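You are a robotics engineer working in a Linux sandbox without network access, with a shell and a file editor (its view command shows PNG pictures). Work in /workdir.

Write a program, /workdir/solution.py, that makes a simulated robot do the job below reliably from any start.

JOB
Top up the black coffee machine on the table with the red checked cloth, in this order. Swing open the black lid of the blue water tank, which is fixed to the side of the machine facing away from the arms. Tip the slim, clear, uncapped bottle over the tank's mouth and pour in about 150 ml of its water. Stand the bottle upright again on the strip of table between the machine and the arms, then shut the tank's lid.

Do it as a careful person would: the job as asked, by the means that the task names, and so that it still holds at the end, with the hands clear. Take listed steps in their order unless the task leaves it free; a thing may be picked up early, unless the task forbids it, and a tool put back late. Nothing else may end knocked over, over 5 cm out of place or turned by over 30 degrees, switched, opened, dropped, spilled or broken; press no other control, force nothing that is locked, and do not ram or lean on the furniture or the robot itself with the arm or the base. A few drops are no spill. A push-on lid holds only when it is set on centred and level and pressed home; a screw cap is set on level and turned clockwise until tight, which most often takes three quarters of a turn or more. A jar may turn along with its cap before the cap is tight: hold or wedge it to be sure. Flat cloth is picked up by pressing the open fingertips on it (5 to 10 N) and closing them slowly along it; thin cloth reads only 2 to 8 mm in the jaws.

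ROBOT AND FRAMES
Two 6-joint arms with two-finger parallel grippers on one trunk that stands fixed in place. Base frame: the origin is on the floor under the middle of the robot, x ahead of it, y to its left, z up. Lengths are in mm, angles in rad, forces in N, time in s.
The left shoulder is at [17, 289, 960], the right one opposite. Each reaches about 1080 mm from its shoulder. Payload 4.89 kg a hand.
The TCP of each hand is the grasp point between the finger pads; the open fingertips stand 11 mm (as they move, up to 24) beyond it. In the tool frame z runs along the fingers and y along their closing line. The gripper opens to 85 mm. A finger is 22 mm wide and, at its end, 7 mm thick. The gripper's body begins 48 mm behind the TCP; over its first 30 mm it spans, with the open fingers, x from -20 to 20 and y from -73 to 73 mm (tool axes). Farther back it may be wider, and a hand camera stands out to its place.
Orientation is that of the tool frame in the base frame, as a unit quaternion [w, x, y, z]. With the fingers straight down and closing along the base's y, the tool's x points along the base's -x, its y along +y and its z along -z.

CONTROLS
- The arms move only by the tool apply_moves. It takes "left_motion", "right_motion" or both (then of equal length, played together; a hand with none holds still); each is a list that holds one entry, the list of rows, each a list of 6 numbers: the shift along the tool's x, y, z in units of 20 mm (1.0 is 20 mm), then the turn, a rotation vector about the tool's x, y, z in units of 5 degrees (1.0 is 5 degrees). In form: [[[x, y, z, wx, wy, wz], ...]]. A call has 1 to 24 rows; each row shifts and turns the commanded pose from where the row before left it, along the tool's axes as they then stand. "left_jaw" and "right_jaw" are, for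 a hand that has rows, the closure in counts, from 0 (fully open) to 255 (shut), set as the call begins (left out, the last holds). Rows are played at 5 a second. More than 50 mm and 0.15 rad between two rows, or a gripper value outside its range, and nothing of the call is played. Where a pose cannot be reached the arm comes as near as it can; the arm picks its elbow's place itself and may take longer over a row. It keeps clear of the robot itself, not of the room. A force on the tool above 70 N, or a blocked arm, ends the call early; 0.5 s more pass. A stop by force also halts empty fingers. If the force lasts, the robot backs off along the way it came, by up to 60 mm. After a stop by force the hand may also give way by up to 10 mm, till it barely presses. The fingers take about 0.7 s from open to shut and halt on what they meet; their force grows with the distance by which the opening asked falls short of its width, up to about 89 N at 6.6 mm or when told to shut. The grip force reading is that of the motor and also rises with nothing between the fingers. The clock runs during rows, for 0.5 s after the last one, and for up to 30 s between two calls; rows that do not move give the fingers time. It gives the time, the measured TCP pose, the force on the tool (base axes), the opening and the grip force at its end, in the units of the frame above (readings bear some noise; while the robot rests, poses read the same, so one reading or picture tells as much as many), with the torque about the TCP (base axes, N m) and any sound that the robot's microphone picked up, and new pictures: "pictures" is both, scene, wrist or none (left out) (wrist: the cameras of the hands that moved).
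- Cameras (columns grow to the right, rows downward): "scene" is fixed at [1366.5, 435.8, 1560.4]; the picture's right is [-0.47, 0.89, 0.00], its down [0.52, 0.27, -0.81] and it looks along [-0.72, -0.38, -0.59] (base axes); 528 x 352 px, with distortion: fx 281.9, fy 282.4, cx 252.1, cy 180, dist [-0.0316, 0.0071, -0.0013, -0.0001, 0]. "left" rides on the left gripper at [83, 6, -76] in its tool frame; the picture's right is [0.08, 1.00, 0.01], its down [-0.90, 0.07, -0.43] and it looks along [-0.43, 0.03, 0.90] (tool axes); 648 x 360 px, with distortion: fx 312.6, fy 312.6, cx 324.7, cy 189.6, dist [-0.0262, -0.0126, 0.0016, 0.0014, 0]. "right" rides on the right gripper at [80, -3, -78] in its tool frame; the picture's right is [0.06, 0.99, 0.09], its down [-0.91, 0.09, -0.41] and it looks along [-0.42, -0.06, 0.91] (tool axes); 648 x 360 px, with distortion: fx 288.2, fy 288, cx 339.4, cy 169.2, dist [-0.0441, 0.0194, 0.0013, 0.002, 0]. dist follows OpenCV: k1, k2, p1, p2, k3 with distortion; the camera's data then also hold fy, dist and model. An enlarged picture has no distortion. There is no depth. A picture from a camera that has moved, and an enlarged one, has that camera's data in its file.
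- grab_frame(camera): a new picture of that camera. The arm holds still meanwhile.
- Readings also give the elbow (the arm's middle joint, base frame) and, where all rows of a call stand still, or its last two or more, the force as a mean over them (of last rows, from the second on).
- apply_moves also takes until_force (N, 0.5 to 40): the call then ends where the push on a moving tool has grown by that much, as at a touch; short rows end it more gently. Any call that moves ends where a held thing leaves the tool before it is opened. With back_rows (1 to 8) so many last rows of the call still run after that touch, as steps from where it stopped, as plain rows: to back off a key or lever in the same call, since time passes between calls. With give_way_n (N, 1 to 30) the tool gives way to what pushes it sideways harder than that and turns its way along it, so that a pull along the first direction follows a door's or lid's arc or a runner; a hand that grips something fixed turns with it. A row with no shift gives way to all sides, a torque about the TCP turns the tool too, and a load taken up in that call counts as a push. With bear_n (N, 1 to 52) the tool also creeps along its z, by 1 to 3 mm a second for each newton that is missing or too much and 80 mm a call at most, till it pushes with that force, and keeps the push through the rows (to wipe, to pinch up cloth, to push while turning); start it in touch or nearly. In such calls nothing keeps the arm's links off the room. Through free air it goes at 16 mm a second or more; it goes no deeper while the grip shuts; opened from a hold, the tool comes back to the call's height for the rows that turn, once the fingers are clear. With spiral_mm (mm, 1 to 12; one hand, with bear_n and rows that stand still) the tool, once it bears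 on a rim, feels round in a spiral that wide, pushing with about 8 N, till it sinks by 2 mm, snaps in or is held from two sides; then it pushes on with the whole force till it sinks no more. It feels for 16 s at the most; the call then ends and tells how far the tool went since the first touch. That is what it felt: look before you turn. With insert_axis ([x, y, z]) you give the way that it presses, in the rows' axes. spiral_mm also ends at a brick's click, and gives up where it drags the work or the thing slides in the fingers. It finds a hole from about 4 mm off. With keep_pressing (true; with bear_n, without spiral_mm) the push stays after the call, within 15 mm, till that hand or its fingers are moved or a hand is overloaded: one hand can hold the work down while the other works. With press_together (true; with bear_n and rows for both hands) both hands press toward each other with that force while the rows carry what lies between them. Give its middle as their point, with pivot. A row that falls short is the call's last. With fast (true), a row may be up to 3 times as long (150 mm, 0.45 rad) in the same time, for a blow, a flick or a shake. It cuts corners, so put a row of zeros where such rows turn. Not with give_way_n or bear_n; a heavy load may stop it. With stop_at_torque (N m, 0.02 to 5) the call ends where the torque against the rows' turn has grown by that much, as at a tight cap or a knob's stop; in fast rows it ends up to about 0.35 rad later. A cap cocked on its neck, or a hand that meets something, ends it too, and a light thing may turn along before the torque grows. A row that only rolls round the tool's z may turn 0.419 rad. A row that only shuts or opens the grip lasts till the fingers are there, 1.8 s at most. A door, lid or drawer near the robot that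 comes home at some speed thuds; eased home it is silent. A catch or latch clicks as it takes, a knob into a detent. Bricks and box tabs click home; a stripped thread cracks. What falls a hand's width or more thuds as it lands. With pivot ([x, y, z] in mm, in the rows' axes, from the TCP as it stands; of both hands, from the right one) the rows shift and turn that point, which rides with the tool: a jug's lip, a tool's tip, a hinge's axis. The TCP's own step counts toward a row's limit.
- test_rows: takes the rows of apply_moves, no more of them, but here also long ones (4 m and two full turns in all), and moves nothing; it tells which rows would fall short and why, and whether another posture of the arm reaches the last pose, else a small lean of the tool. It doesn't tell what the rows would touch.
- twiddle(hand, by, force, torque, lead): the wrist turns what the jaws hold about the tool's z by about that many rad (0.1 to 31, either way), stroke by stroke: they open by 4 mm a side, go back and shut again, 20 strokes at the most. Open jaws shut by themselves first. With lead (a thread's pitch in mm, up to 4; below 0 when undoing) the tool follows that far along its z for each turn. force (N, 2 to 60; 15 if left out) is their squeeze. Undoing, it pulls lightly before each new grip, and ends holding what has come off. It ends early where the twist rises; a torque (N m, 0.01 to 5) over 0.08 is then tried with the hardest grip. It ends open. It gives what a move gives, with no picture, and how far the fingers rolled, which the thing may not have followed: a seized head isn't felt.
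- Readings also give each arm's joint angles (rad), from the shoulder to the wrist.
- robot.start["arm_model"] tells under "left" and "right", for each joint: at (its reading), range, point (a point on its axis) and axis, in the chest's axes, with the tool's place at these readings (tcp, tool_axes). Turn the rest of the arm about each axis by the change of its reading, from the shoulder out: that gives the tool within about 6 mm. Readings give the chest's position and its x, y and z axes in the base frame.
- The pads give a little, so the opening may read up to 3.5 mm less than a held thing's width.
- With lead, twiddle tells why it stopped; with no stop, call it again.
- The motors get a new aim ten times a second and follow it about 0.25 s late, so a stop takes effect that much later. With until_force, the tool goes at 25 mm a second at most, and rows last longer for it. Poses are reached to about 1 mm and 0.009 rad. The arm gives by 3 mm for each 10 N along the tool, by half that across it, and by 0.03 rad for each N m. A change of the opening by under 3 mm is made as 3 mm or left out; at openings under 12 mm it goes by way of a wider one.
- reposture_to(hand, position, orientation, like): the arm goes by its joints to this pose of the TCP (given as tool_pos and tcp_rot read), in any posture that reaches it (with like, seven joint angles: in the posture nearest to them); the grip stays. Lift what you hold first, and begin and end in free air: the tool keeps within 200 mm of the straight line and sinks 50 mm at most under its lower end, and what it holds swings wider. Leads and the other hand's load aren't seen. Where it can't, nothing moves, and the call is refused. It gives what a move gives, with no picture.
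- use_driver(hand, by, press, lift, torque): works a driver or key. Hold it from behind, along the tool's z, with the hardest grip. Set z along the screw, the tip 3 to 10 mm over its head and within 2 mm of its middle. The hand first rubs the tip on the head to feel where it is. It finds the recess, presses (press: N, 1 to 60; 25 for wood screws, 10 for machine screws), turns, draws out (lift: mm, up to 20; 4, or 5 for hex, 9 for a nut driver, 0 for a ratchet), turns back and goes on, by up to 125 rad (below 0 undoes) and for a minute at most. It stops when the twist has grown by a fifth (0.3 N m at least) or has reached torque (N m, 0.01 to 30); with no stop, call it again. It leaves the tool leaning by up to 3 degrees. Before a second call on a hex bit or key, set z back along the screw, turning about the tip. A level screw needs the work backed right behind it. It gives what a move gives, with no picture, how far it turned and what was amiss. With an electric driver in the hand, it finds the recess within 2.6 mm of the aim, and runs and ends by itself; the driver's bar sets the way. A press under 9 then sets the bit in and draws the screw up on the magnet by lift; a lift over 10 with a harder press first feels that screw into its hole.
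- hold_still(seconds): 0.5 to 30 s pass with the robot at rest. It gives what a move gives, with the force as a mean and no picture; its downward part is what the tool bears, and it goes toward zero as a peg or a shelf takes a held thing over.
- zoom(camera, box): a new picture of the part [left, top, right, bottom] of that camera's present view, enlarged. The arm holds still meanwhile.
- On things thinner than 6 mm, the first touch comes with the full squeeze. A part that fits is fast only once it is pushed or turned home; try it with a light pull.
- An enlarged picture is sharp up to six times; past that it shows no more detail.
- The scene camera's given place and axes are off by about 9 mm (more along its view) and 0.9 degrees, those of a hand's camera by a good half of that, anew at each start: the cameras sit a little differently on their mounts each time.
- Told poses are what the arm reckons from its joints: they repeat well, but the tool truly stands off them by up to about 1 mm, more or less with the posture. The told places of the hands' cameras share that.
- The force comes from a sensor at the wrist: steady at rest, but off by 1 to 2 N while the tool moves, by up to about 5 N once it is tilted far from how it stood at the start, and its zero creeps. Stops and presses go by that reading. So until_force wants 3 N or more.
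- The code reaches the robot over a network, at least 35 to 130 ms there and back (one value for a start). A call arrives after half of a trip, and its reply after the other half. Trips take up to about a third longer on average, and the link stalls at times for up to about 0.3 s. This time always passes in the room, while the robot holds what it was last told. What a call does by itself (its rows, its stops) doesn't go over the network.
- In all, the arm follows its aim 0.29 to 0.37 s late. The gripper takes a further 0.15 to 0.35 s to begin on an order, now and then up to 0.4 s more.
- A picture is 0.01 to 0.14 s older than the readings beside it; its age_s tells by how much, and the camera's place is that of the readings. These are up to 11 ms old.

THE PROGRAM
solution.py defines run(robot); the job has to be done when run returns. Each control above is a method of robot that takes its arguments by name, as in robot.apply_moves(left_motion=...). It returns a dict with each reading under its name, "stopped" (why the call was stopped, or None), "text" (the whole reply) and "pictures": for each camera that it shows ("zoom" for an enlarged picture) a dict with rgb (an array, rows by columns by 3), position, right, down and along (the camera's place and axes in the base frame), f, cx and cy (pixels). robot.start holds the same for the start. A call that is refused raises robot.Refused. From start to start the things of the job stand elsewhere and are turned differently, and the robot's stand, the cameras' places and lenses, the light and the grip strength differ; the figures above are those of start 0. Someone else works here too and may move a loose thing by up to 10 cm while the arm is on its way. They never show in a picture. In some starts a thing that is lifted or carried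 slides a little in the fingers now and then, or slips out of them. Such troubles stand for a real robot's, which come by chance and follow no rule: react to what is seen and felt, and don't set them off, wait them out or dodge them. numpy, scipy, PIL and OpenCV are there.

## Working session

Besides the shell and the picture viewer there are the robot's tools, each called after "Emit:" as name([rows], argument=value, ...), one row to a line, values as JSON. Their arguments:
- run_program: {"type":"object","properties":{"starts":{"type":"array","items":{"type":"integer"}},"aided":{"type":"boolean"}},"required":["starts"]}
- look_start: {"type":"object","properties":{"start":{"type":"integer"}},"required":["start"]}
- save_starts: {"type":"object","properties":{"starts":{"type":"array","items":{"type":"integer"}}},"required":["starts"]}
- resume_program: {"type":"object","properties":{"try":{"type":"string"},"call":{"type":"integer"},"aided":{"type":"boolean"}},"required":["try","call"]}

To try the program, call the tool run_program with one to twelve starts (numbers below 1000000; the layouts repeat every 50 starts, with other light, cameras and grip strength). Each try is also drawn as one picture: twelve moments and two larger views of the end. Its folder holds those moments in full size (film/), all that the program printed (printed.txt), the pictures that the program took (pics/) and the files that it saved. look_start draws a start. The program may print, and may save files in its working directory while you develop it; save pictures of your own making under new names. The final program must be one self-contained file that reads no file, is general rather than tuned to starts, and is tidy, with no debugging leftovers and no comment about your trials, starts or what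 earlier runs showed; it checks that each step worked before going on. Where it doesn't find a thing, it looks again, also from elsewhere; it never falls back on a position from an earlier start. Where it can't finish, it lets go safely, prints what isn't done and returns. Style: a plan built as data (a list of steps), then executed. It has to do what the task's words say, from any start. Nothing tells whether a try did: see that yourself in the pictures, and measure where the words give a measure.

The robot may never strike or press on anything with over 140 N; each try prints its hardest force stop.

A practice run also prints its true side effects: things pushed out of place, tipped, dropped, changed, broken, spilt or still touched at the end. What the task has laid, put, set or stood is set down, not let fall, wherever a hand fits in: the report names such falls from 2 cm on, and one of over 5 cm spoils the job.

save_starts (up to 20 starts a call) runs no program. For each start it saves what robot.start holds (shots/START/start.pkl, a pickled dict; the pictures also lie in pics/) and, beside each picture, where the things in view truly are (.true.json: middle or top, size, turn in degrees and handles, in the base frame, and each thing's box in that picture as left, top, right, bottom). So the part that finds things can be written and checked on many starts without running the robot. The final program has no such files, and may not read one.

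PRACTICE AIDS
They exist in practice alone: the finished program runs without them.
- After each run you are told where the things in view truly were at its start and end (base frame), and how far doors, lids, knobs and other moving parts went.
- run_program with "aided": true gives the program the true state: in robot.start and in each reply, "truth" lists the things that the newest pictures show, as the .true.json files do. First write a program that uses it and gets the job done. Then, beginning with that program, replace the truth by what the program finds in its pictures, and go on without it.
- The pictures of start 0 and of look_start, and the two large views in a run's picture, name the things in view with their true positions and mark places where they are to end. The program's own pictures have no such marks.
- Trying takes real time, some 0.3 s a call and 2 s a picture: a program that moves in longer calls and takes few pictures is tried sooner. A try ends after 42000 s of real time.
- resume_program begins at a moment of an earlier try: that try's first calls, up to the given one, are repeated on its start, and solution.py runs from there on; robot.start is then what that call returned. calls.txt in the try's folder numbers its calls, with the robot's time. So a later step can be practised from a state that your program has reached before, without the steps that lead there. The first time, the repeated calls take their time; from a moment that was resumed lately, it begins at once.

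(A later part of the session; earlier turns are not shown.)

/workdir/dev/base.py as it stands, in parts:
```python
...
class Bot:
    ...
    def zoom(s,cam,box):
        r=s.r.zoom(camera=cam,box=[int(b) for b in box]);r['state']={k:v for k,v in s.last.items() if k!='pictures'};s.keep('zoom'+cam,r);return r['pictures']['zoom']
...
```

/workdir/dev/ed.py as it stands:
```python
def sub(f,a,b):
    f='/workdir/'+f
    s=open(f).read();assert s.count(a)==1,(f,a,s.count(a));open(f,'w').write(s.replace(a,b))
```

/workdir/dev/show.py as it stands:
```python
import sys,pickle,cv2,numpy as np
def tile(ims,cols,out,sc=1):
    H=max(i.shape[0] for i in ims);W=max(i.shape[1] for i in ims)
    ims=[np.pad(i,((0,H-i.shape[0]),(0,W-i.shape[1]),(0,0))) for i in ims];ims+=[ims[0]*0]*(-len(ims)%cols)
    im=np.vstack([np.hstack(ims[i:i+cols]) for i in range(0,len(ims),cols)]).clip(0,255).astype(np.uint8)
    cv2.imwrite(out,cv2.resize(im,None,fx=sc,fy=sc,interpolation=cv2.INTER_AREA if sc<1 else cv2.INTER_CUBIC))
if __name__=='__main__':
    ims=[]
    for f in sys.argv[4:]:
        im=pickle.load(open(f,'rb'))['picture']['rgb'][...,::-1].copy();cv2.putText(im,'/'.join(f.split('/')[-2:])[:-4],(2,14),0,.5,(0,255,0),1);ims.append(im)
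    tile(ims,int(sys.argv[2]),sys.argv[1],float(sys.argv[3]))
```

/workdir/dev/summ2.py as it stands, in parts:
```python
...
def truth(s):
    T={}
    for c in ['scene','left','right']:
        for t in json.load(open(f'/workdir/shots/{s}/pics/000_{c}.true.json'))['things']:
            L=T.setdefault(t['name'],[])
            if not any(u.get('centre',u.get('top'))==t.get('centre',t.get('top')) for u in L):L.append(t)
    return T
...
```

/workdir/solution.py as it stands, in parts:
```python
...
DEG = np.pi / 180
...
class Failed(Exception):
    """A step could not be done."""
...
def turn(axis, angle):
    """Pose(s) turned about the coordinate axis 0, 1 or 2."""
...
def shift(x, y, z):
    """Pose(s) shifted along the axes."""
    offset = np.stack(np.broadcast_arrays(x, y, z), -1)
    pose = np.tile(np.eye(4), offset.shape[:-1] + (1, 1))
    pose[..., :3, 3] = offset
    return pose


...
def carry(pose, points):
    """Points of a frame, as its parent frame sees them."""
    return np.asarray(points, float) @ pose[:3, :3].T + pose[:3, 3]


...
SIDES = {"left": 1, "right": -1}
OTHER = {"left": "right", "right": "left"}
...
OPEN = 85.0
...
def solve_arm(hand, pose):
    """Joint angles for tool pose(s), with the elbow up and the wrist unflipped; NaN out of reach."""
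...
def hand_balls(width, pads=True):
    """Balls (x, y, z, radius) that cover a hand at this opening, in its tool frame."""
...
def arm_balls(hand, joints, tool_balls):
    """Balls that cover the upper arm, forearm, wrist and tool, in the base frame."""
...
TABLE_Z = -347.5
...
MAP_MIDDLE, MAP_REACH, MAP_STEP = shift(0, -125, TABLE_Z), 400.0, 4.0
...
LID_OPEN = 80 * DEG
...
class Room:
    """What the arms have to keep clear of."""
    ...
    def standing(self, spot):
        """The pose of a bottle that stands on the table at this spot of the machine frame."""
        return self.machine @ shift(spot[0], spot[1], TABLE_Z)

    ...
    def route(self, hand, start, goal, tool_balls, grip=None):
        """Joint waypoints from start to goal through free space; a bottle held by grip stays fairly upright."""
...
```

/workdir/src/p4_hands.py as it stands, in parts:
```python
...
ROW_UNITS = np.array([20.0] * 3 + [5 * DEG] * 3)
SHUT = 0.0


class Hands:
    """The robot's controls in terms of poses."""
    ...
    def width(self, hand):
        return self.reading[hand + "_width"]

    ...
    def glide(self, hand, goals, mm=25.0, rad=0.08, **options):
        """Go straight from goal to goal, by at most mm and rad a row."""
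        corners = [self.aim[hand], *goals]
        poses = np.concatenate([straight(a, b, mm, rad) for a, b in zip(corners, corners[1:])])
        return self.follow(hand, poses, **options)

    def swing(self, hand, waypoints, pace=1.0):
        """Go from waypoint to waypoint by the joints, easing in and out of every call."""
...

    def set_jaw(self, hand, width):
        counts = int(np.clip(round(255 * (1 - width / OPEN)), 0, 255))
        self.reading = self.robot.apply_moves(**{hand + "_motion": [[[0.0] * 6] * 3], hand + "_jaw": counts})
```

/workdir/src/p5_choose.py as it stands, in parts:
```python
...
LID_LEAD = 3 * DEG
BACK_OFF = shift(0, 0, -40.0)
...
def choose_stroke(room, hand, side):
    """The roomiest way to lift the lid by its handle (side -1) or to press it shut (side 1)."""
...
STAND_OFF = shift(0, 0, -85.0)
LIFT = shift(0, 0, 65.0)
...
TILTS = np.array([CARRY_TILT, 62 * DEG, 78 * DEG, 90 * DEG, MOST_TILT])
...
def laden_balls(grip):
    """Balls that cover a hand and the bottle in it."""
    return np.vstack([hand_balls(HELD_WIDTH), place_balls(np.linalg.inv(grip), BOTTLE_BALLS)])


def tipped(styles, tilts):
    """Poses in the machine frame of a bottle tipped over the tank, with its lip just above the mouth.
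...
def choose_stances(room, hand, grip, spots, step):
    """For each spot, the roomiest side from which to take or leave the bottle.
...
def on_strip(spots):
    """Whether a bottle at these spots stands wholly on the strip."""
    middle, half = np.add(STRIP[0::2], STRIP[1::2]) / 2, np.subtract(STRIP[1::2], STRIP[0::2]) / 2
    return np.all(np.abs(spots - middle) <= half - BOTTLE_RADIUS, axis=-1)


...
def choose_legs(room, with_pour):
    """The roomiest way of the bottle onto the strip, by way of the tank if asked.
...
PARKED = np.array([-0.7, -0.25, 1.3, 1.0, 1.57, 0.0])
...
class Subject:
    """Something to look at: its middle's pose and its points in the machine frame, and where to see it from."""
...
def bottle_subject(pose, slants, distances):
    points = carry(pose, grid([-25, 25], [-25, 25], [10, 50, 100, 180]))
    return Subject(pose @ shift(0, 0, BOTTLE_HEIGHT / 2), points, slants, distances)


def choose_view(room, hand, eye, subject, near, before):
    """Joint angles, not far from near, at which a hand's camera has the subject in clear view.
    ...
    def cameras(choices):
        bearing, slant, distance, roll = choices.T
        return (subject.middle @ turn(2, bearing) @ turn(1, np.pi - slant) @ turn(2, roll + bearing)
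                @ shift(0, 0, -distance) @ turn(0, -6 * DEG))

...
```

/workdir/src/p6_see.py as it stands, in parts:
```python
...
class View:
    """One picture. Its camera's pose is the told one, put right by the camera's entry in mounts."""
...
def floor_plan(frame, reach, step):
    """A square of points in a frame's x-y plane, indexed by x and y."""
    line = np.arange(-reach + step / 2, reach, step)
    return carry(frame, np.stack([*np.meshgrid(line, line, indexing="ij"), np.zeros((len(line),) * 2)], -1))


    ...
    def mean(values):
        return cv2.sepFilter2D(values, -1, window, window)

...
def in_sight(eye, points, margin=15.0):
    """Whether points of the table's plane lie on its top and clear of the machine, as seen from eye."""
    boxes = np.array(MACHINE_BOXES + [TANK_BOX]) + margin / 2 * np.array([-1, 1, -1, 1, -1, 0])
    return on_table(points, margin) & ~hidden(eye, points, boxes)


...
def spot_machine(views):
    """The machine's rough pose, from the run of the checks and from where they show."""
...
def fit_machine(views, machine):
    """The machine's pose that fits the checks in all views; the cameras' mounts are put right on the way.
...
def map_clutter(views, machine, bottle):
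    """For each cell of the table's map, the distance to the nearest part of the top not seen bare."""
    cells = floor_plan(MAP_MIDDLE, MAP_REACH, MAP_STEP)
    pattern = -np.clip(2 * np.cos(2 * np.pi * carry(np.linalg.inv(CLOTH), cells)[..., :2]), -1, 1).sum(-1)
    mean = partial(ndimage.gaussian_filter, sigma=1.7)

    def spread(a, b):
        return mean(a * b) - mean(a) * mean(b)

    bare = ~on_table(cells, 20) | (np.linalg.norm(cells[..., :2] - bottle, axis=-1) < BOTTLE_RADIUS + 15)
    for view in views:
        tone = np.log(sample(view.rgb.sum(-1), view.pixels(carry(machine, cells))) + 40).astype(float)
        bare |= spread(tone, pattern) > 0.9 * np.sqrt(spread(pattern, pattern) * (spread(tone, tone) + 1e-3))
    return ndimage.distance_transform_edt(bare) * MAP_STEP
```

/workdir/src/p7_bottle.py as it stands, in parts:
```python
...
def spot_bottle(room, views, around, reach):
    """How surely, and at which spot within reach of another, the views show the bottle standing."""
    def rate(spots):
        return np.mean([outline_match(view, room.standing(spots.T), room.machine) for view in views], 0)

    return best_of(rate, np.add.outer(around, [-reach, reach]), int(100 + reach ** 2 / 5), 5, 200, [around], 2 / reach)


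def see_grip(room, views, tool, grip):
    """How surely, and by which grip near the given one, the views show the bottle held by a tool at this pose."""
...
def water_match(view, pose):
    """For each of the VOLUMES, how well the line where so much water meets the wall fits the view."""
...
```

View /workdir/pics/a.png

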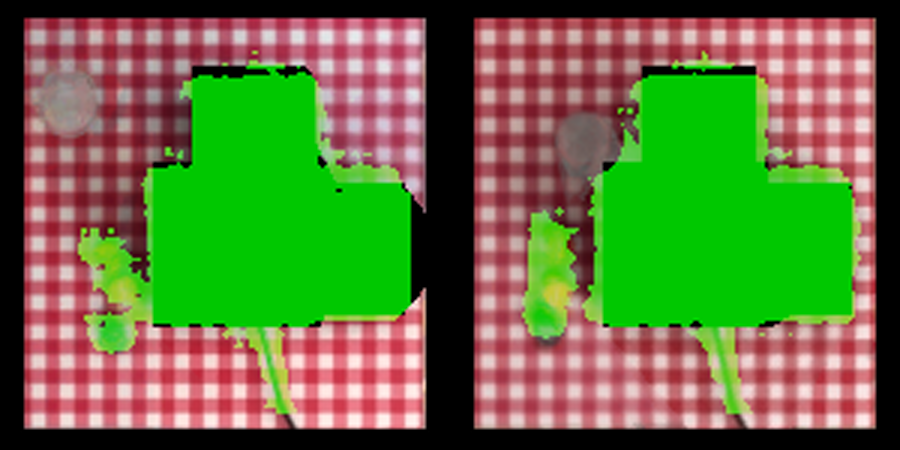

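```bash
cd /workdir && python3 - <<'E'
import sys;sys.path.insert(0,'dev')
from ed import sub
sub('src/p6_see.py','ndimage.distance_transform_edt(bare)','ndimage.distance_transform_edt(~ndimage.binary_opening(~bare))')
sub('src/p4_hands.py','''    def set_jaw(self''','''    def look(self, camera):
        return self.robot.grab_frame(camera=camera)["pictures"][camera]

    def look_closer(self, camera, share):
        """An enlarged picture of this share of a camera's view, about the place where subjects are put."""
        first = self.robot.start["pictures"][camera]
        size = np.array(first["rgb"].shape[1::-1])
        half = size / 2 * min(share * first["f"] / size[1], 1)
        middle = np.clip([first["cx"], first["cy"] - first["f"] * np.tan(ABOVE_MIDDLE)], half, size - half)
        box = np.r_[middle - half, middle + half].round().astype(int).tolist()
        return self.robot.zoom(camera=camera, box=box)["pictures"]["zoom"]

    def set_jaw(self''')
sub('src/p4_hands.py','''    def look_closer(self, camera, share):
        """An enlarged picture of this share of a camera's view, about the place where subjects are put."""''','''    def look_closer(self, camera, span):
        """An enlarged picture that spans this angle, about the place where subjects are put."""''')
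sub('src/p4_hands.py','min(share * first','min(span * first')
sub('src/p4_hands.py','SHUT = 0.0\n','SHUT = 0.0\nABOVE_MIDDLE = 6 * DEG\n')
sub('src/p5_choose.py','turn(0, -6 * DEG)','turn(0, -ABOVE_MIDDLE)')
E
cat > src/p8_job.py <<'E'


# ---------------------------------------------------------------- the job

AMOUNT = 150.0
GRIP_WIDTH = 68.0
LATCH_FORCE = 60.0
BOTTLE_SEEN = 0.2


class Job:
    """The steps of the job, and what they have found out."""

    def __init__(self, robot):
        self.hands = Hands(robot)
        self.mounts = {camera: np.zeros(6) for camera in ("scene", *SIDES)}
        self.eyes = {hand: np.linalg.inv(self.hands.pose(hand)) @ self.look(hand).told for hand in SIDES}
        self.room = Room(machine=shift(5000, 0, 0))
        self.leg = self.grip = self.filling = None
        self.poured = 0.0

    # ------------------------------------------------------------ getting about and looking

    def room_for(self, hand, later=()):
        """The room with the other arm in it, as it stands and at the joint angles that it takes later."""
        joints = np.vstack([self.hands.joints(OTHER[hand]), *later])
        return replace(self.room, other_arm=np.concatenate(arm_balls(OTHER[hand], joints, hand_balls(OPEN)), -2))

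    def go(self, hand, joints):
        here = solve_arm(hand, self.hands.pose(hand))
        if np.abs(joints - here).max() < 0.02:
            return
        if self.grip is not None and hand == self.leg.hand:
            way = self.room_for(hand).route(hand, here, joints, laden_balls(self.grip), self.grip)
            self.hands.swing(hand, way, pace=0.6)
        else:
            balls = hand_balls(min(self.hands.width(hand), OPEN))
            self.hands.swing(hand, self.room_for(hand).route(hand, here, joints, balls))

    def look(self, camera, at=None):
        """A new view; enlarged on the bottle's size if the subject that the camera faces is given."""
        if at is None:
            return View(camera, self.hands.look(camera), self.mounts)
        away = (self.room.machine @ at.middle - self.hands.pose(camera) @ self.eyes[camera])[:3, 3]
        return View(camera, self.hands.look_closer(camera, 270 / np.linalg.norm(away)), self.mounts)

    def face(self, hand, subject, before=(), near=None, later=()):
        """Bring a hand's camera to where it sees the subject."""
        near = self.hands.joints(hand) if near is None else near
        self.go(hand, choose_view(self.room_for(hand, later), hand, self.eyes[hand], subject, near, before))

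    def park(self):
        for hand in SIDES:
            self.go(hand, PARKED)

    # ------------------------------------------------------------ the table and the machine

    def survey(self):
        """Find the machine, the bottle and the bare parts of the table; learn how the cameras sit."""
        views = [self.look(camera) for camera in self.mounts]
        self.room.machine, _ = fit_machine(views, spot_machine(views))
        points = floor_plan(MAP_MIDDLE, 270, 77).reshape(-1, 3)
        table = Subject(MAP_MIDDLE, points[in_sight(points + Z, points)], (5 * DEG, 55 * DEG), (480, 750))
        for hand in SIDES:
            self.go(OTHER[hand], PARKED)
            for _ in range(4):
                self.face(hand, table, [view for view in views if view.camera == hand])
                views.append(self.look(hand))
            self.room.machine, miss = fit_machine(views, self.room.machine)
        print('miss',miss)
        merit, self.room.bottle = spot_bottle(self.room, views[3:], MAP_MIDDLE[:2, 3], 250)
        print('bottle',merit,self.room.bottle)
        self.room.clutter = map_clutter(views, self.room.machine, self.room.bottle)

    # ------------------------------------------------------------ the lid

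    def reach_lid(self, side, angle):
        """Set shut fingertips just below (side -1) or above (1) where the handle is at this angle."""
        stroke = max((choose_stroke(self.room, hand, side) for hand in SIDES), key=lambda stroke: stroke.merit)
        if stroke.merit <= 0:
            raise Failed("no hand has room at the lid")
        self.go(OTHER[stroke.hand], PARKED)
        self.hands.set_jaw(stroke.hand, SHUT)
        touch = stroke.poses(self.room.machine, angle)[0]
        self.go(stroke.hand, solve_arm(stroke.hand, touch @ BACK_OFF))
        if self.hands.glide(stroke.hand, [touch], mm=5, until_force=6):
            self.hands.glide(stroke.hand, [touch @ BACK_OFF], mm=8)
            raise Failed("something is in the way at the lid")
        return stroke

    def sweep(self, stroke, start, end, step, **options):
        """Push along the lid's arc; returns whether that was stopped, and the angle reached."""
        angles = np.linspace(start, end, int(np.ceil(abs(end - start) / step)) + 1)[1:]
        stopped = self.hands.glide(stroke.hand, stroke.poses(self.room.machine, angles), mm=10, **options)
        angles = np.arange(-15, 95, 0.25) * DEG
        away = (stroke.poses(self.room.machine, angles) - self.hands.pose(stroke.hand))[:, :3, 3]
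        return stopped, angles[np.linalg.norm(away, axis=1).argmin()]

    def work_latch(self, stroke, angles):
        """Push on bit by bit till the latch clicks or the push gets too hard; returns that and the angle reached."""
        rest = self.hands.force(stroke.hand)
        for start, end in zip(angles, angles[1:]):
            stopped, angle = self.sweep(stroke, start, end, 0.75 * DEG)
            heard = self.hands.reading["text"]
            push = np.linalg.norm(self.hands.force(stroke.hand) - rest)
            if "click" in heard + self.hands.reading["text"] and stroke.side > 0:
                return "clicked", angle
            if stopped or push > LATCH_FORCE:
                return "stuck", angle
        return "free", angle

    def leave_lid(self, stroke, angle):
        touch = stroke.poses(self.room.machine, angle + stroke.side * 4 * DEG)[0]
        self.hands.glide(stroke.hand, [touch, touch @ BACK_OFF], mm=8)

    def open_lid(self):
        """Lift the lid by its handle till it is felt to stand at its stop."""
        stroke = self.reach_lid(-1, -LID_LEAD)
        latch, angle = self.work_latch(stroke, np.linspace(-LID_LEAD, 12 * DEG, 11))
        stopped = latch == "stuck"
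        for end, step, force in (70 * DEG, 2 * DEG, 15), (LID_OPEN + 8 * DEG, 0.75 * DEG, 6):
            if not stopped:
                stopped, angle = self.sweep(stroke, angle, end, step, until_force=force)
        self.leave_lid(stroke, angle)
        if not stopped or abs(angle - LID_OPEN) > 6 * DEG:
            raise Failed("the lid did not come to its stop")
        self.room.lid_angles = (LID_OPEN,)
        self.go(stroke.hand, PARKED)
        self.hands.set_jaw(stroke.hand, OPEN)

    def shut_lid(self):
        """Swing the lid down by its handle and press till its latch clicks."""
        stroke = self.reach_lid(1, LID_OPEN + LID_LEAD)
        stopped, angle = self.sweep(stroke, LID_OPEN + LID_LEAD, 6 * DEG, 2 * DEG, until_force=15)
        latch = "stuck"
        if not stopped:
            latch, angle = self.work_latch(stroke, np.arange(6, -17, -1) * DEG)
        self.leave_lid(stroke, max(angle, 0))
        if latch != "clicked":
            raise Failed("the lid did not click shut")
        self.room.lid_angles = (0.0,)

    # ------------------------------------------------------------ the bottle

    def stance(self, grip, spot):
        """The tool's pose with the bottle standing at this spot."""
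        room = replace(self.room_for(self.leg.hand), bottle=None)
        merits, spins, _ = choose_stances(room, self.leg.hand, grip, spot[None], 3 * DEG)
        if merits[0] <= 0:
            raise Failed(f"the {self.leg.hand} hand has no room at the bottle's place")
        return room.standing(spot) @ turn(2, spins[0]) @ grip

    def recheck_bottle(self, views):
        """Bring the bottle's place up to date; returns how far that changed it."""
        merit, spot = spot_bottle(self.room, views, self.room.bottle, 130)
        moved, self.room.bottle = np.linalg.norm(spot - self.room.bottle), spot
        return moved

    def pick_up(self):
        hands, hand, grip = self.hands, self.leg.hand, self.leg.grip
        self.go(OTHER[hand], PARKED)
        views = []
        for _ in range(2):
            subject = bottle_subject(shift(*self.room.bottle, TABLE_Z), (45 * DEG, 80 * DEG), (300, 480))
            self.face(hand, subject, views, solve_arm(hand, self.stance(grip, self.room.bottle)))
            self.recheck_bottle([self.look(hand)])
            views.append(self.look(hand, subject))
        for _ in range(4):
            self.go(hand, solve_arm(hand, self.stance(grip, self.room.bottle) @ STAND_OFF))
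            if self.recheck_bottle([self.look(hand)]) < 8:
                break
        pose = hands.pose(hand)
        for back in (50, 0):
            pose[:3, 3] = carry(self.room.standing(self.room.bottle), grip[:3, 3])
            if hands.glide(hand, [pose @ shift(0, 0, -back - 35), pose @ shift(0, 0, -back)], mm=5, until_force=5):
                raise Failed("something is in the way at the bottle")
            view = self.look(hand)
            if back:
                self.recheck_bottle([view])
        empty = hands.force(hand, 2)
        hands.set_jaw(hand, GRIP_WIDTH)
        print('grip', hands.width(hand), hands.reading[hand + '_gripper_force'], hands.force(hand) - empty)
        self.grip, self.room.bottle = grip, None
        hands.glide(hand, [LIFT @ pose], mm=10)
        print('weight', hands.force(hand, 2) - empty, hands.width(hand))

    def put_down(self):
        hands, hand = self.hands, self.leg.hand
        self.go(OTHER[hand], PARKED)
        pose = self.stance(self.grip, self.leg.spot)
        self.go(hand, solve_arm(hand, LIFT @ pose))
        bottle = pose @ np.linalg.inv(self.grip)
        self.recheck_grip([self.look(hand)])
        pose = bottle @ self.grip
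        hands.glide(hand, [LIFT @ pose], mm=5, rad=0.03)
        touched = hands.glide(hand, [shift(0, 0, -25) @ pose], mm=2, until_force=4)
        print('down', bool(touched), hands.pose(hand)[2, 3] - pose[2, 3])
        hands.set_jaw(hand, OPEN)
        self.grip, self.room.bottle = None, self.leg.spot
        hands.glide(hand, [hands.aim[hand] @ STAND_OFF], mm=8)
        self.recheck_bottle([self.look(hand)])

    def recheck_grip(self, views):
        merit, self.grip = see_grip(self.room, views, self.hands.pose(self.leg.hand), self.grip)

    def take_bottle(self):
        for self.leg in choose_legs(self.room, with_pour=True):
            print(self.leg.hand, self.leg.grip[2], self.leg.spot, self.leg.tipping)
            self.pick_up()
            if self.leg.tipping is not None:
                return
            self.put_down()

    def tip(self, start, end, step=3 * DEG):
        tilts = np.linspace(start, end, int(np.ceil(abs(end - start) / step)) + 1)
        stopped = self.hands.glide(self.leg.hand, self.room.machine @ tipped(self.leg.tipping, tilts) @ self.grip)
        if stopped:
            raise Failed(f"the bottle could not be tipped: {stopped}")

    def pour(self):
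        hand, watcher = self.leg.hand, OTHER[self.leg.hand]
        poses = tipped(self.leg.tipping, TILTS)
        joints = solve_arm(hand, self.room.machine @ poses @ self.grip)
        self.go(hand, joints[0])
        subject = bottle_subject(tipped(self.leg.tipping, 52 * DEG)[0], (62 * DEG, 105 * DEG), (340, 720))
        self.face(watcher, subject, later=joints)
        for tilt, seconds in PULSES + [(None, None)]:
            match = []
            for start, end in (60, 45), (45, 60):
                if match or self.filling is not None:
                    self.tip(start * DEG, end * DEG)
                self.hands.force(hand, 1)
                views = [self.look(hand), self.look(watcher, subject)]
                self.recheck_grip(views)
                match += [water_match(view, self.hands.pose(hand) @ np.linalg.inv(self.grip)) for view in views]
            self.filling = VOLUMES[np.mean(match, 0).argmax()]
            print('WATER', self.filling, np.mean(match, 0).max().round(2), VOLUMES[np.argmax(match, 1)], np.max(match, 1))
            if tilt is None:
                break
            self.tip(60 * DEG, tilt * DEG)
            self.hands.force(hand, seconds)
            print('PULSE', tilt, seconds, np.arccos((self.hands.pose(hand) @ np.linalg.inv(self.grip))[2, 2]) / DEG)
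            self.tip(tilt * DEG, 60 * DEG)
        self.tip(60 * DEG, 45 * DEG)

    def stand_bottle(self):
        self.put_down()
        if not on_strip(self.leg.spot):
            for self.leg in choose_legs(self.room, with_pour=False):
                self.pick_up()
                self.put_down()
E
cat > dev/rec.py <<'E'

import pickle,sys,time
np.set_printoptions(suppress=True,linewidth=200,precision=2)
PULSES=[]
class Spy:
    def __init__(s,robot):
        s.robot=robot;s.start=robot.start;s.truth={t['name']:t for t in robot.start.get('truth',[])};s.fresh=[]
    def __getattr__(s,k):
        f=getattr(s.robot,k)
        if k not in('grab_frame','zoom'):return f
        def g(**kw):
            r=f(**kw);s.truth.update({t['name']:t for t in r.get('truth',[])});s.fresh=[t['name'] for t in r.get('truth',[])];return r
        return g
class Rec(Job):
    n=0
    def look(s,camera,at=None):
        pic=[];h=s.hands;a,b=Hands.look,Hands.look_closer
        h.look=lambda *x:pic.append(a(h,*x)) or pic[-1];h.look_closer=lambda *x:pic.append(b(h,*x)) or pic[-1]
        v=Job.look(s,camera,at);f=sys._getframe(1)
        while f.f_code.co_name[0]=='<':f=f.f_back
        tag=f.f_code.co_name
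        if tag!='__init__':
            pickle.dump(dict(tag=tag,zoom=at is not None,camera=camera,picture=pic[0],truth=dict(h.robot.truth),fresh=h.robot.fresh,reading={k:v for k,v in h.reading.items() if k not in('pictures','truth')},grip=s.grip,hand=s.leg and s.leg.hand,grip0=s.leg and s.leg.grip,bottle=s.room.bottle),open(f'{s.n:03d}_{tag}_{camera}.pkl','wb'));s.n+=1
        return v
    def survey(s):
        Job.survey(s);T=s.hands.robot.truth;pickle.dump((s.room.machine,s.mounts),open('cal.pk','wb'))
        if 'water tank lid' in T:print('machine err',carry(np.linalg.inv(s.room.machine),[T['water tank lid']['pivot'],T['coffee table']['top']]).ravel(),'bottle err',s.room.bottle-s.true_spot(),'lid',T['water tank lid']['now'])
    def true_spot(s):return carry(np.linalg.inv(s.room.machine),s.hands.robot.truth['soda bottle']['centre'])[:2]
    def recheck_bottle(s,views):
        old=s.room.bottle;me,sp=spot_bottle(s.room,views,old,130);t=s.true_spot();print(s.n-1,'bottle %.2f'%me,sp-t,s.hands.robot.truth['soda bottle']['yaw'],'MOVED %s'%(t-old) if np.linalg.norm(t-old)>6 else '')
        s.room.bottle=sp if np.linalg.norm(sp-t)<4 else t
        return np.linalg.norm(s.room.bottle-old)
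    def recheck_grip(s,views):
        tool=s.hands.pose(s.leg.hand);b=s.hands.robot.truth['soda bottle'];me,g=see_grip(s.room,views,tool,s.grip)
        def err(g):
            B=tool@np.linalg.inv(g);return np.r_[carry(np.linalg.inv(B),b['centre'])-[0,0,97.5],b['tilt']-np.arccos(min(1,B[2,2]))/DEG]
        print(s.n-1,'grip %.2f'%me,err(g),'first',err(s.leg.grip),s.hands.width(s.leg.hand))
        if np.abs(err(g)).max()<max(np.abs(err(s.grip)).max(),2.5):s.grip=g
def run(robot):
    r=np.random.default_rng(int(abs(robot.start['left_tool_pos'][0])*10));t=r.uniform(86,91)
    for k in range(4):PULSES.append((round(t,1),float(r.choice([1,3,6]))));t+=r.uniform(0,3.5)
    j=Rec(Spy(robot))
    for f in(j.survey,j.open_lid,j.take_bottle,j.pour,j.stand_bottle,j.shut_lid,j.park):
        t=time.time();f();print('--',f.__name__,round(time.time()-t),j.hands.reading['t'])
E
cat src/p*.py dev/rec.py > solution.py; python3 -c "import solution"
```

```text
(no output)
```

Emit:
run_program(starts=[100,104], aided=true)

```text
start 100: the program ran to its end; ended at 393 s after 262 calls; force stops 0; side effects: none; picture: runs/016_start100/film.png
truly, at the start (base frame, mm): water tank lid middle [650.0, 189.0, 1077.0], turned to 13.5 degrees (shut 0.0, open 80.0); soda bottle middle [654.0, -189.0, 820.0], turned 140.0 degrees; coffee machine water tank middle [653.0, 185.0, 926.0], turned -56.0 degrees; coffee table top [831.0, -142.0, 723.0], turned -146.0 degrees; paper cup middle [658.0, 50.0, 1237.0], turned 177.0 degrees; paper cup middle [658.0, 50.0, 1203.0], turned 177.0 degrees; paper cup middle [658.0, 50.0, 1169.0], turned 177.0 degrees; capsule flap middle [604.0, -24.0, 1032.0], turned to -0.0 degrees (shut 0.0, open 85.0); paper cup middle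 [658.0, 50.0, 1134.0], turned 177.0 degrees; paper cup middle [719.0, 97.0, 1237.0], turned 177.0 degrees; paper cup middle [719.0, 97.0, 1203.0], turned 177.0 degrees; paper cup middle [717.0, -37.0, 1134.0], turned 177.0 degrees; paper cup middle [719.0, 97.0, 1169.0], turned 177.0 degrees; paper cup middle [719.0, 97.0, 1134.0], turned 177.0 degrees; small coffee button middle [698.0, -75.0, 1033.0], slid to -0.0 (shut 0.0, open 4.0); large coffee button middle [698.0, -75.0, 993.0], slid to -0.0 (shut 0.0, open 4.0)
truly, at the end (base frame, mm): water tank lid middle [650.0, 189.0, 1063.0], turned to -0.0 degrees (shut 0.0, open 80.0); soda bottle middle [675.0, -249.0, 820.0], turned 154.0 degrees; coffee machine water tank middle [653.0, 185.0, 926.0], turned -56.0 degrees; coffee table top [831.0, -142.0, 723.0], turned -146.0 degrees
truly, parts that move: water tank lid turns from 0 (shut) to 80 (open) degrees: 13.5 at the start, -0 to 80 on the way, -0 at the end; capsule flap turns from 0 (shut) to 85 (open) degrees: -0 at the start, -0 to -0 on the way, -0 at the end; small coffee button slides from 0 (shut) to 4 (open) mm: -0 at the start, -0 to -0 on the way, -0 at the end; large coffee button slides from 0 (shut) to 4 (open) mm: -0 at the start, -0 to -0 on the way, -0 at the end; hot water button slides from 0 (shut) to 4 (open) mm: -0 at the start, -0 to -0 on the way, -0 at the end; coffee machine power switch turns from 0 (shut) to 90 (open) degrees: 90 at the start, 90 to 90 on the way, 90 at the end; used capsule drawer slides from 0 (shut) to 100 (open) mm: 0 at the start, 0 to 0 on the way, 0 at the end
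miss 0.8684866847730677
bottle 0.4087312859527114 [-176.38 -255.86]
machine err [   1.47   -0.69   -0.6    -5.22 -317.64 -347.6 ] bottle err [1.34 0.26] lid 13.5
-- survey 144 71.6
-- open_lid 168 145.8
right [ -0.95   0.    -0.33 105.  ] [-195. -317.] [-1.42  1.08  1.11  1.37]
11 bottle 0.46 [-3.54 -0.2 ] 140.0 
13 bottle 0.61 [6.33 0.64] 140.0 
15 bottle 0.66 [12.07  3.16] 140.0 
16 bottle 0.59 [4.77 3.96] 140.0 
grip 77.6 78.6 [ 0.   -0.52  0.83]
weight [ 0.47  0.03 -3.76] 77.6
-- take_bottle 86 187.7
19 grip 0.33 [-0.34 -0.78 -2.41 -0.7 ] first [-0.1   0.73 -1.36 -1.7 ] 76.0
21 grip 0.42 [-0.34 -0.66 -2.64 -0.39] first [-0.18  0.9  -1.95 -2.08] 76.0
WATER 235.0 0.24 [233. 233. 236. 238.] [0.17 0.29 0.28 0.25]
PULSE 86.9 1.0 86.92026549307958
23 grip 0.38 [-0.28 -1.36 -2.65 -0.23] first [-0.01  0.14 -1.41 -1.86] 76.0
25 grip 0.41 [-1.67 -0.61 -5.31 -0.68] first [-0.43  0.82 -2.04 -1.76] 76.0
WATER 229.0 0.24 [228. 230. 231. 229.] [0.21 0.27 0.24 0.27]
PULSE 87.7 1.0 87.74372868517914
27 grip 0.36 [-0.76 -0.97 -1.78 -0.17] first [-0.2   0.76 -1.2  -1.8 ] 76.0
29 grip 0.39 [-0.82 -0.72 -3.16  0.09] first [-0.39  0.93 -2.1  -1.51] 76.0
WATER 216.0 0.24 [217. 219. 214. 214.] [0.23 0.25 0.24 0.26]
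PULSE 88.5 1.0 88.3602045629934
31 grip 0.38 [-0.78 -1.23 -2.98 -0.26] first [-0.12  0.32 -1.61 -1.72] 76.0
33 grip 0.41 [-1.28 -1.52 -5.14 -1.2 ] first [-0.47  0.09 -2.03 -2.35] 76.0
WATER 206.0 0.23 [205. 207. 208. 206.] [0.21 0.26 0.22 0.23]
PULSE 91.0 3.0 91.09137007918424
35 grip 0.39 [-0.96 -0.81 -3.48 -0.14] first [-0.36  0.9  -2.57 -2.79] 76.0
37 grip 0.39 [-0.95 -1.72 -2.88 -0.89] first [ 0.17 -0.09 -2.89 -3.5 ] 76.0
WATER 162.0 0.21 [162. 165. 158. 137.] [0.2  0.3  0.2  0.19]
-- pour 804 292.6
38 grip 0.44 [ 0.04 -2.03 -8.55 -1.74] first [ 0.78  0.49 -1.87 -4.96] 76.0
down True 2.6291699149224996
39 bottle 0.63 [9.35 6.26] 154.0 
-- stand_bottle 122 335.1
-- shut_lid 136 388.5
-- park 12 393.3

start 104: the program ran to its end; ended at 442 s after 280 calls; force stops 0; side effects: none; picture: runs/016_start104/film.png
truly, at the start (base frame, mm): water tank lid middle [700.0, -174.0, 1052.0], turned to -0.0 degrees (shut 0.0, open 80.0); soda bottle middle [411.0, 63.0, 809.0], turned 23.0 degrees; coffee machine water tank middle [694.0, -173.0, 915.0], turned 167.0 degrees; coffee table top [343.0, -51.0, 712.0], turned 77.0 degrees; wooden stirrer middle [458.0, -150.0, 1145.0], turned -103.0 degrees; wooden stirrer middle [470.0, -153.0, 1145.0], turned -103.0 degrees; wooden stirrer middle [482.0, -156.0, 1145.0], turned -103.0 degrees; sugar sachet middle [458.0, -143.0, 1140.0], turned -100.0 degrees; sugar sachet middle [493.0, -167.0, 1140.0], turned -106.0 degrees; wooden stirrer middle [493.0, -159.0, 1145.0], turned -103.0 degrees; sugar sachet middle [457.0, -146.0, 1134.0], turned -104.0 degrees; sugar sachet middle [455.0, -154.0, 1128.0], turned -102.0 degrees; sugar sachet middle [456.0, -150.0, 1122.0], turned -100.0 degrees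; sugar sachet middle [497.0, -152.0, 1134.0], turned -107.0 degrees; sugar sachet middle [457.0, -148.0, 1117.0], turned -100.0 degrees; sugar sachet middle [455.0, -156.0, 1111.0], turned -103.0 degrees
truly, at the end (base frame, mm): water tank lid middle [700.0, -174.0, 1052.0], turned to -0.0 degrees (shut 0.0, open 80.0); soda bottle middle [372.0, 80.0, 809.0], turned 18.0 degrees; coffee machine water tank middle [694.0, -173.0, 915.0], turned 167.0 degrees; coffee table top [343.0, -51.0, 712.0], turned 77.0 degrees; sugar sachet middle [493.0, -167.0, 1140.0], turned -106.0 degrees; wooden stirrer middle [482.0, -156.0, 1145.0], turned -103.0 degrees; wooden stirrer middle [470.0, -153.0, 1145.0], turned -103.0 degrees; wooden stirrer middle [493.0, -159.0, 1145.0], turned -103.0 degrees; wooden stirrer middle [458.0, -150.0, 1145.0], turned -103.0 degrees; sugar sachet middle [458.0, -143.0, 1140.0], turned -100.0 degrees; sugar sachet middle [497.0, -152.0, 1134.0], turned -107.0 degrees; paper cup middle [586.0, -152.0, 1226.0], turned 40.0 degrees; sugar sachet middle [497.0, -153.0, 1122.0], turned -101.0 degrees; paper cup middle [586.0, -152.0, 1192.0], turned 40.0 degrees; sugar sachet middle [498.0, -149.0, 1117.0], turned -104.0 degrees; clear food tub middle [476.0, -154.0, 1103.0], turned -103.0 degrees
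truly, parts that move: water tank lid turns from 0 (shut) to 80 (open) degrees: -0 at the start, -0 to 80 on the way, -0 at the end; small coffee button slides from 0 (shut) to 4 (open) mm: -0 at the start, -0 to -0 on the way, -0 at the end; capsule flap turns from 0 (shut) to 85 (open) degrees: -0 at the start, -0 to -0 on the way, -0 at the end; large coffee button slides from 0 (shut) to 4 (open) mm: -0 at the start, -0 to -0 on the way, -0 at the end; hot water button slides from 0 (shut) to 4 (open) mm: -0 at the start, -0 to -0 on the way, -0 at the end; coffee machine power switch turns from 0 (shut) to 90 (open) degrees: 90 at the start, 90 to 90 on the way, 90 at the end; used capsule drawer slides from 0 (shut) to 100 (open) mm: 0 at the start, 0 to 0 on the way, 0 at the end
miss 0.5106139920731544
bottle 0.3382939126003741 [-132.21 -274.65]
machine err [  -0.25   -0.04   -0.56   -5.27 -316.76 -347.56] bottle err [-0.32  2.26] lid -0.0
-- survey 217 98.1
-- open_lid 237 195.7
left [ 0.95  0.   -0.33 75.  ] [-145. -317.] [ -1.39 -14.72   1.34   8.52]
11 bottle 0.49 [ 4.75 -1.67] 23.0 
13 bottle 0.64 [10.9  -5.37] 23.0 
15 bottle 0.55 [ 4.09 -0.58] 23.0 
16 bottle 0.62 [-1.63 -0.64] 23.0 
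grip 76.8 75.8 [-0.3  -0.04  0.9 ]
weight [ 0.36 -0.46 -3.95] 76.8
-- take_bottle 90 232.1
19 grip 0.37 [-1.48 -0.71 -3.4  -3.89] first [ 1.36  0.49  0.09 -0.94] 76.8
21 grip 0.42 [-6.08 -0.62 -2.77 -0.12] first [ 0.59  0.16 -0.14 -0.7 ] 76.8
WATER 279.0 0.25 [279. 278. 279. 277.] [0.31 0.26 0.22 0.22]
PULSE 89.8 6.0 89.35609060496238
23 grip 0.35 [-0.84 -0.28 -3.13 -3.84] first [ 0.4   0.51 -0.58 -0.92] 76.8
25 grip 0.42 [-3.11  0.15 -2.2  -0.28] first [ 1.03  0.72  0.09 -0.67] 76.8
WATER 196.0 0.25 [202. 195. 197. 192.] [0.38 0.26 0.2  0.24]
PULSE 92.5 6.0 92.5221034434649
27 grip 0.35 [-0.77 -0.27 -2.98 -4.33] first [ 0.62  0.59 -0.38 -0.79] 76.8
29 grip 0.42 [-5.84 -0.19 -3.44 -0.03] first [ 1.21  0.55 -0.6  -0.64] 76.8
WATER 132.0 0.22 [142. 130. 134. 128.] [0.28 0.28 0.18 0.32]
PULSE 95.7 6.0 95.61848774711748
31 grip 0.35 [-1.64 -0.06 -3.75 -4.14] first [ 0.73  1.   -0.17 -0.83] 76.8
33 grip 0.41 [ 1.86 -0.66 -0.95 -0.68] first [ 1.06 -0.04 -0.36 -0.8 ] 76.8
WATER 81.0 0.14 [ 92.  82. 102.  77.] [0.2  0.23 0.12 0.29]
PULSE 97.5 6.0 97.14556119184944
35 grip 0.36 [-0.81 -0.8  -2.53  0.55] first [ 1.36  0.35 -0.76 -0.13] 76.8
37 grip 0.42 [-3.48  0.28 -4.29 -0.02] first [ 1.11  0.92 -0.67 -0.03] 76.8
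WATER 51.0 0.14 [72. 52. 75. 51.] [0.12 0.22 0.13 0.28]
-- pour 1174 352.4
38 grip 0.29 [-3.73  0.35 -1.1  -1.43] first [ 0.9  -0.23 -0.41  0.34] 76.8
down True 1.7554182944373906
39 bottle 0.63 [ 1.77 -1.41] 18.0 
-- stand_bottle 91 383.1
-- shut_lid 149 438.3
-- park 11 442.5
```

```bash
cd /workdir; ls runs/016_start100/*.pkl | head -42 | xargs -n1 basename | tr '\n' ' '; python3 dev/show.py pics/a.png 3 1 runs/016_start100/0{12,14,15,16,18,19,21,38,39}*.pkl runs/016_start104/0{12,14,15,18,19,37}*.pkl
```

```text
000_survey_scene.pkl 001_survey_left.pkl 002_survey_right.pkl 003_survey_left.pkl 004_survey_left.pkl 005_survey_left.pkl 006_survey_left.pkl 007_survey_right.pkl 008_survey_right.pkl 009_survey_right.pkl 010_survey_right.pkl 011_pick_up_right.pkl 012_pick_up_right.pkl 013_pick_up_right.pkl 014_pick_up_right.pkl 015_pick_up_right.pkl 016_pick_up_right.pkl 017_pick_up_right.pkl 018_pour_right.pkl 019_pour_left.pkl 020_pour_right.pkl 021_pour_left.pkl 022_pour_right.pkl 023_pour_left.pkl 024_pour_right.pkl 025_pour_left.pkl 026_pour_right.pkl 027_pour_left.pkl 028_pour_right.pkl 029_pour_left.pkl 030_pour_right.pkl 031_pour_left.pkl 032_pour_right.pkl 033_pour_left.pkl 034_pour_right.pkl 035_pour_left.pkl 036_pour_right.pkl 037_pour_left.pkl 038_put_down_right.pkl 039_put_down_right.pkl 
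```

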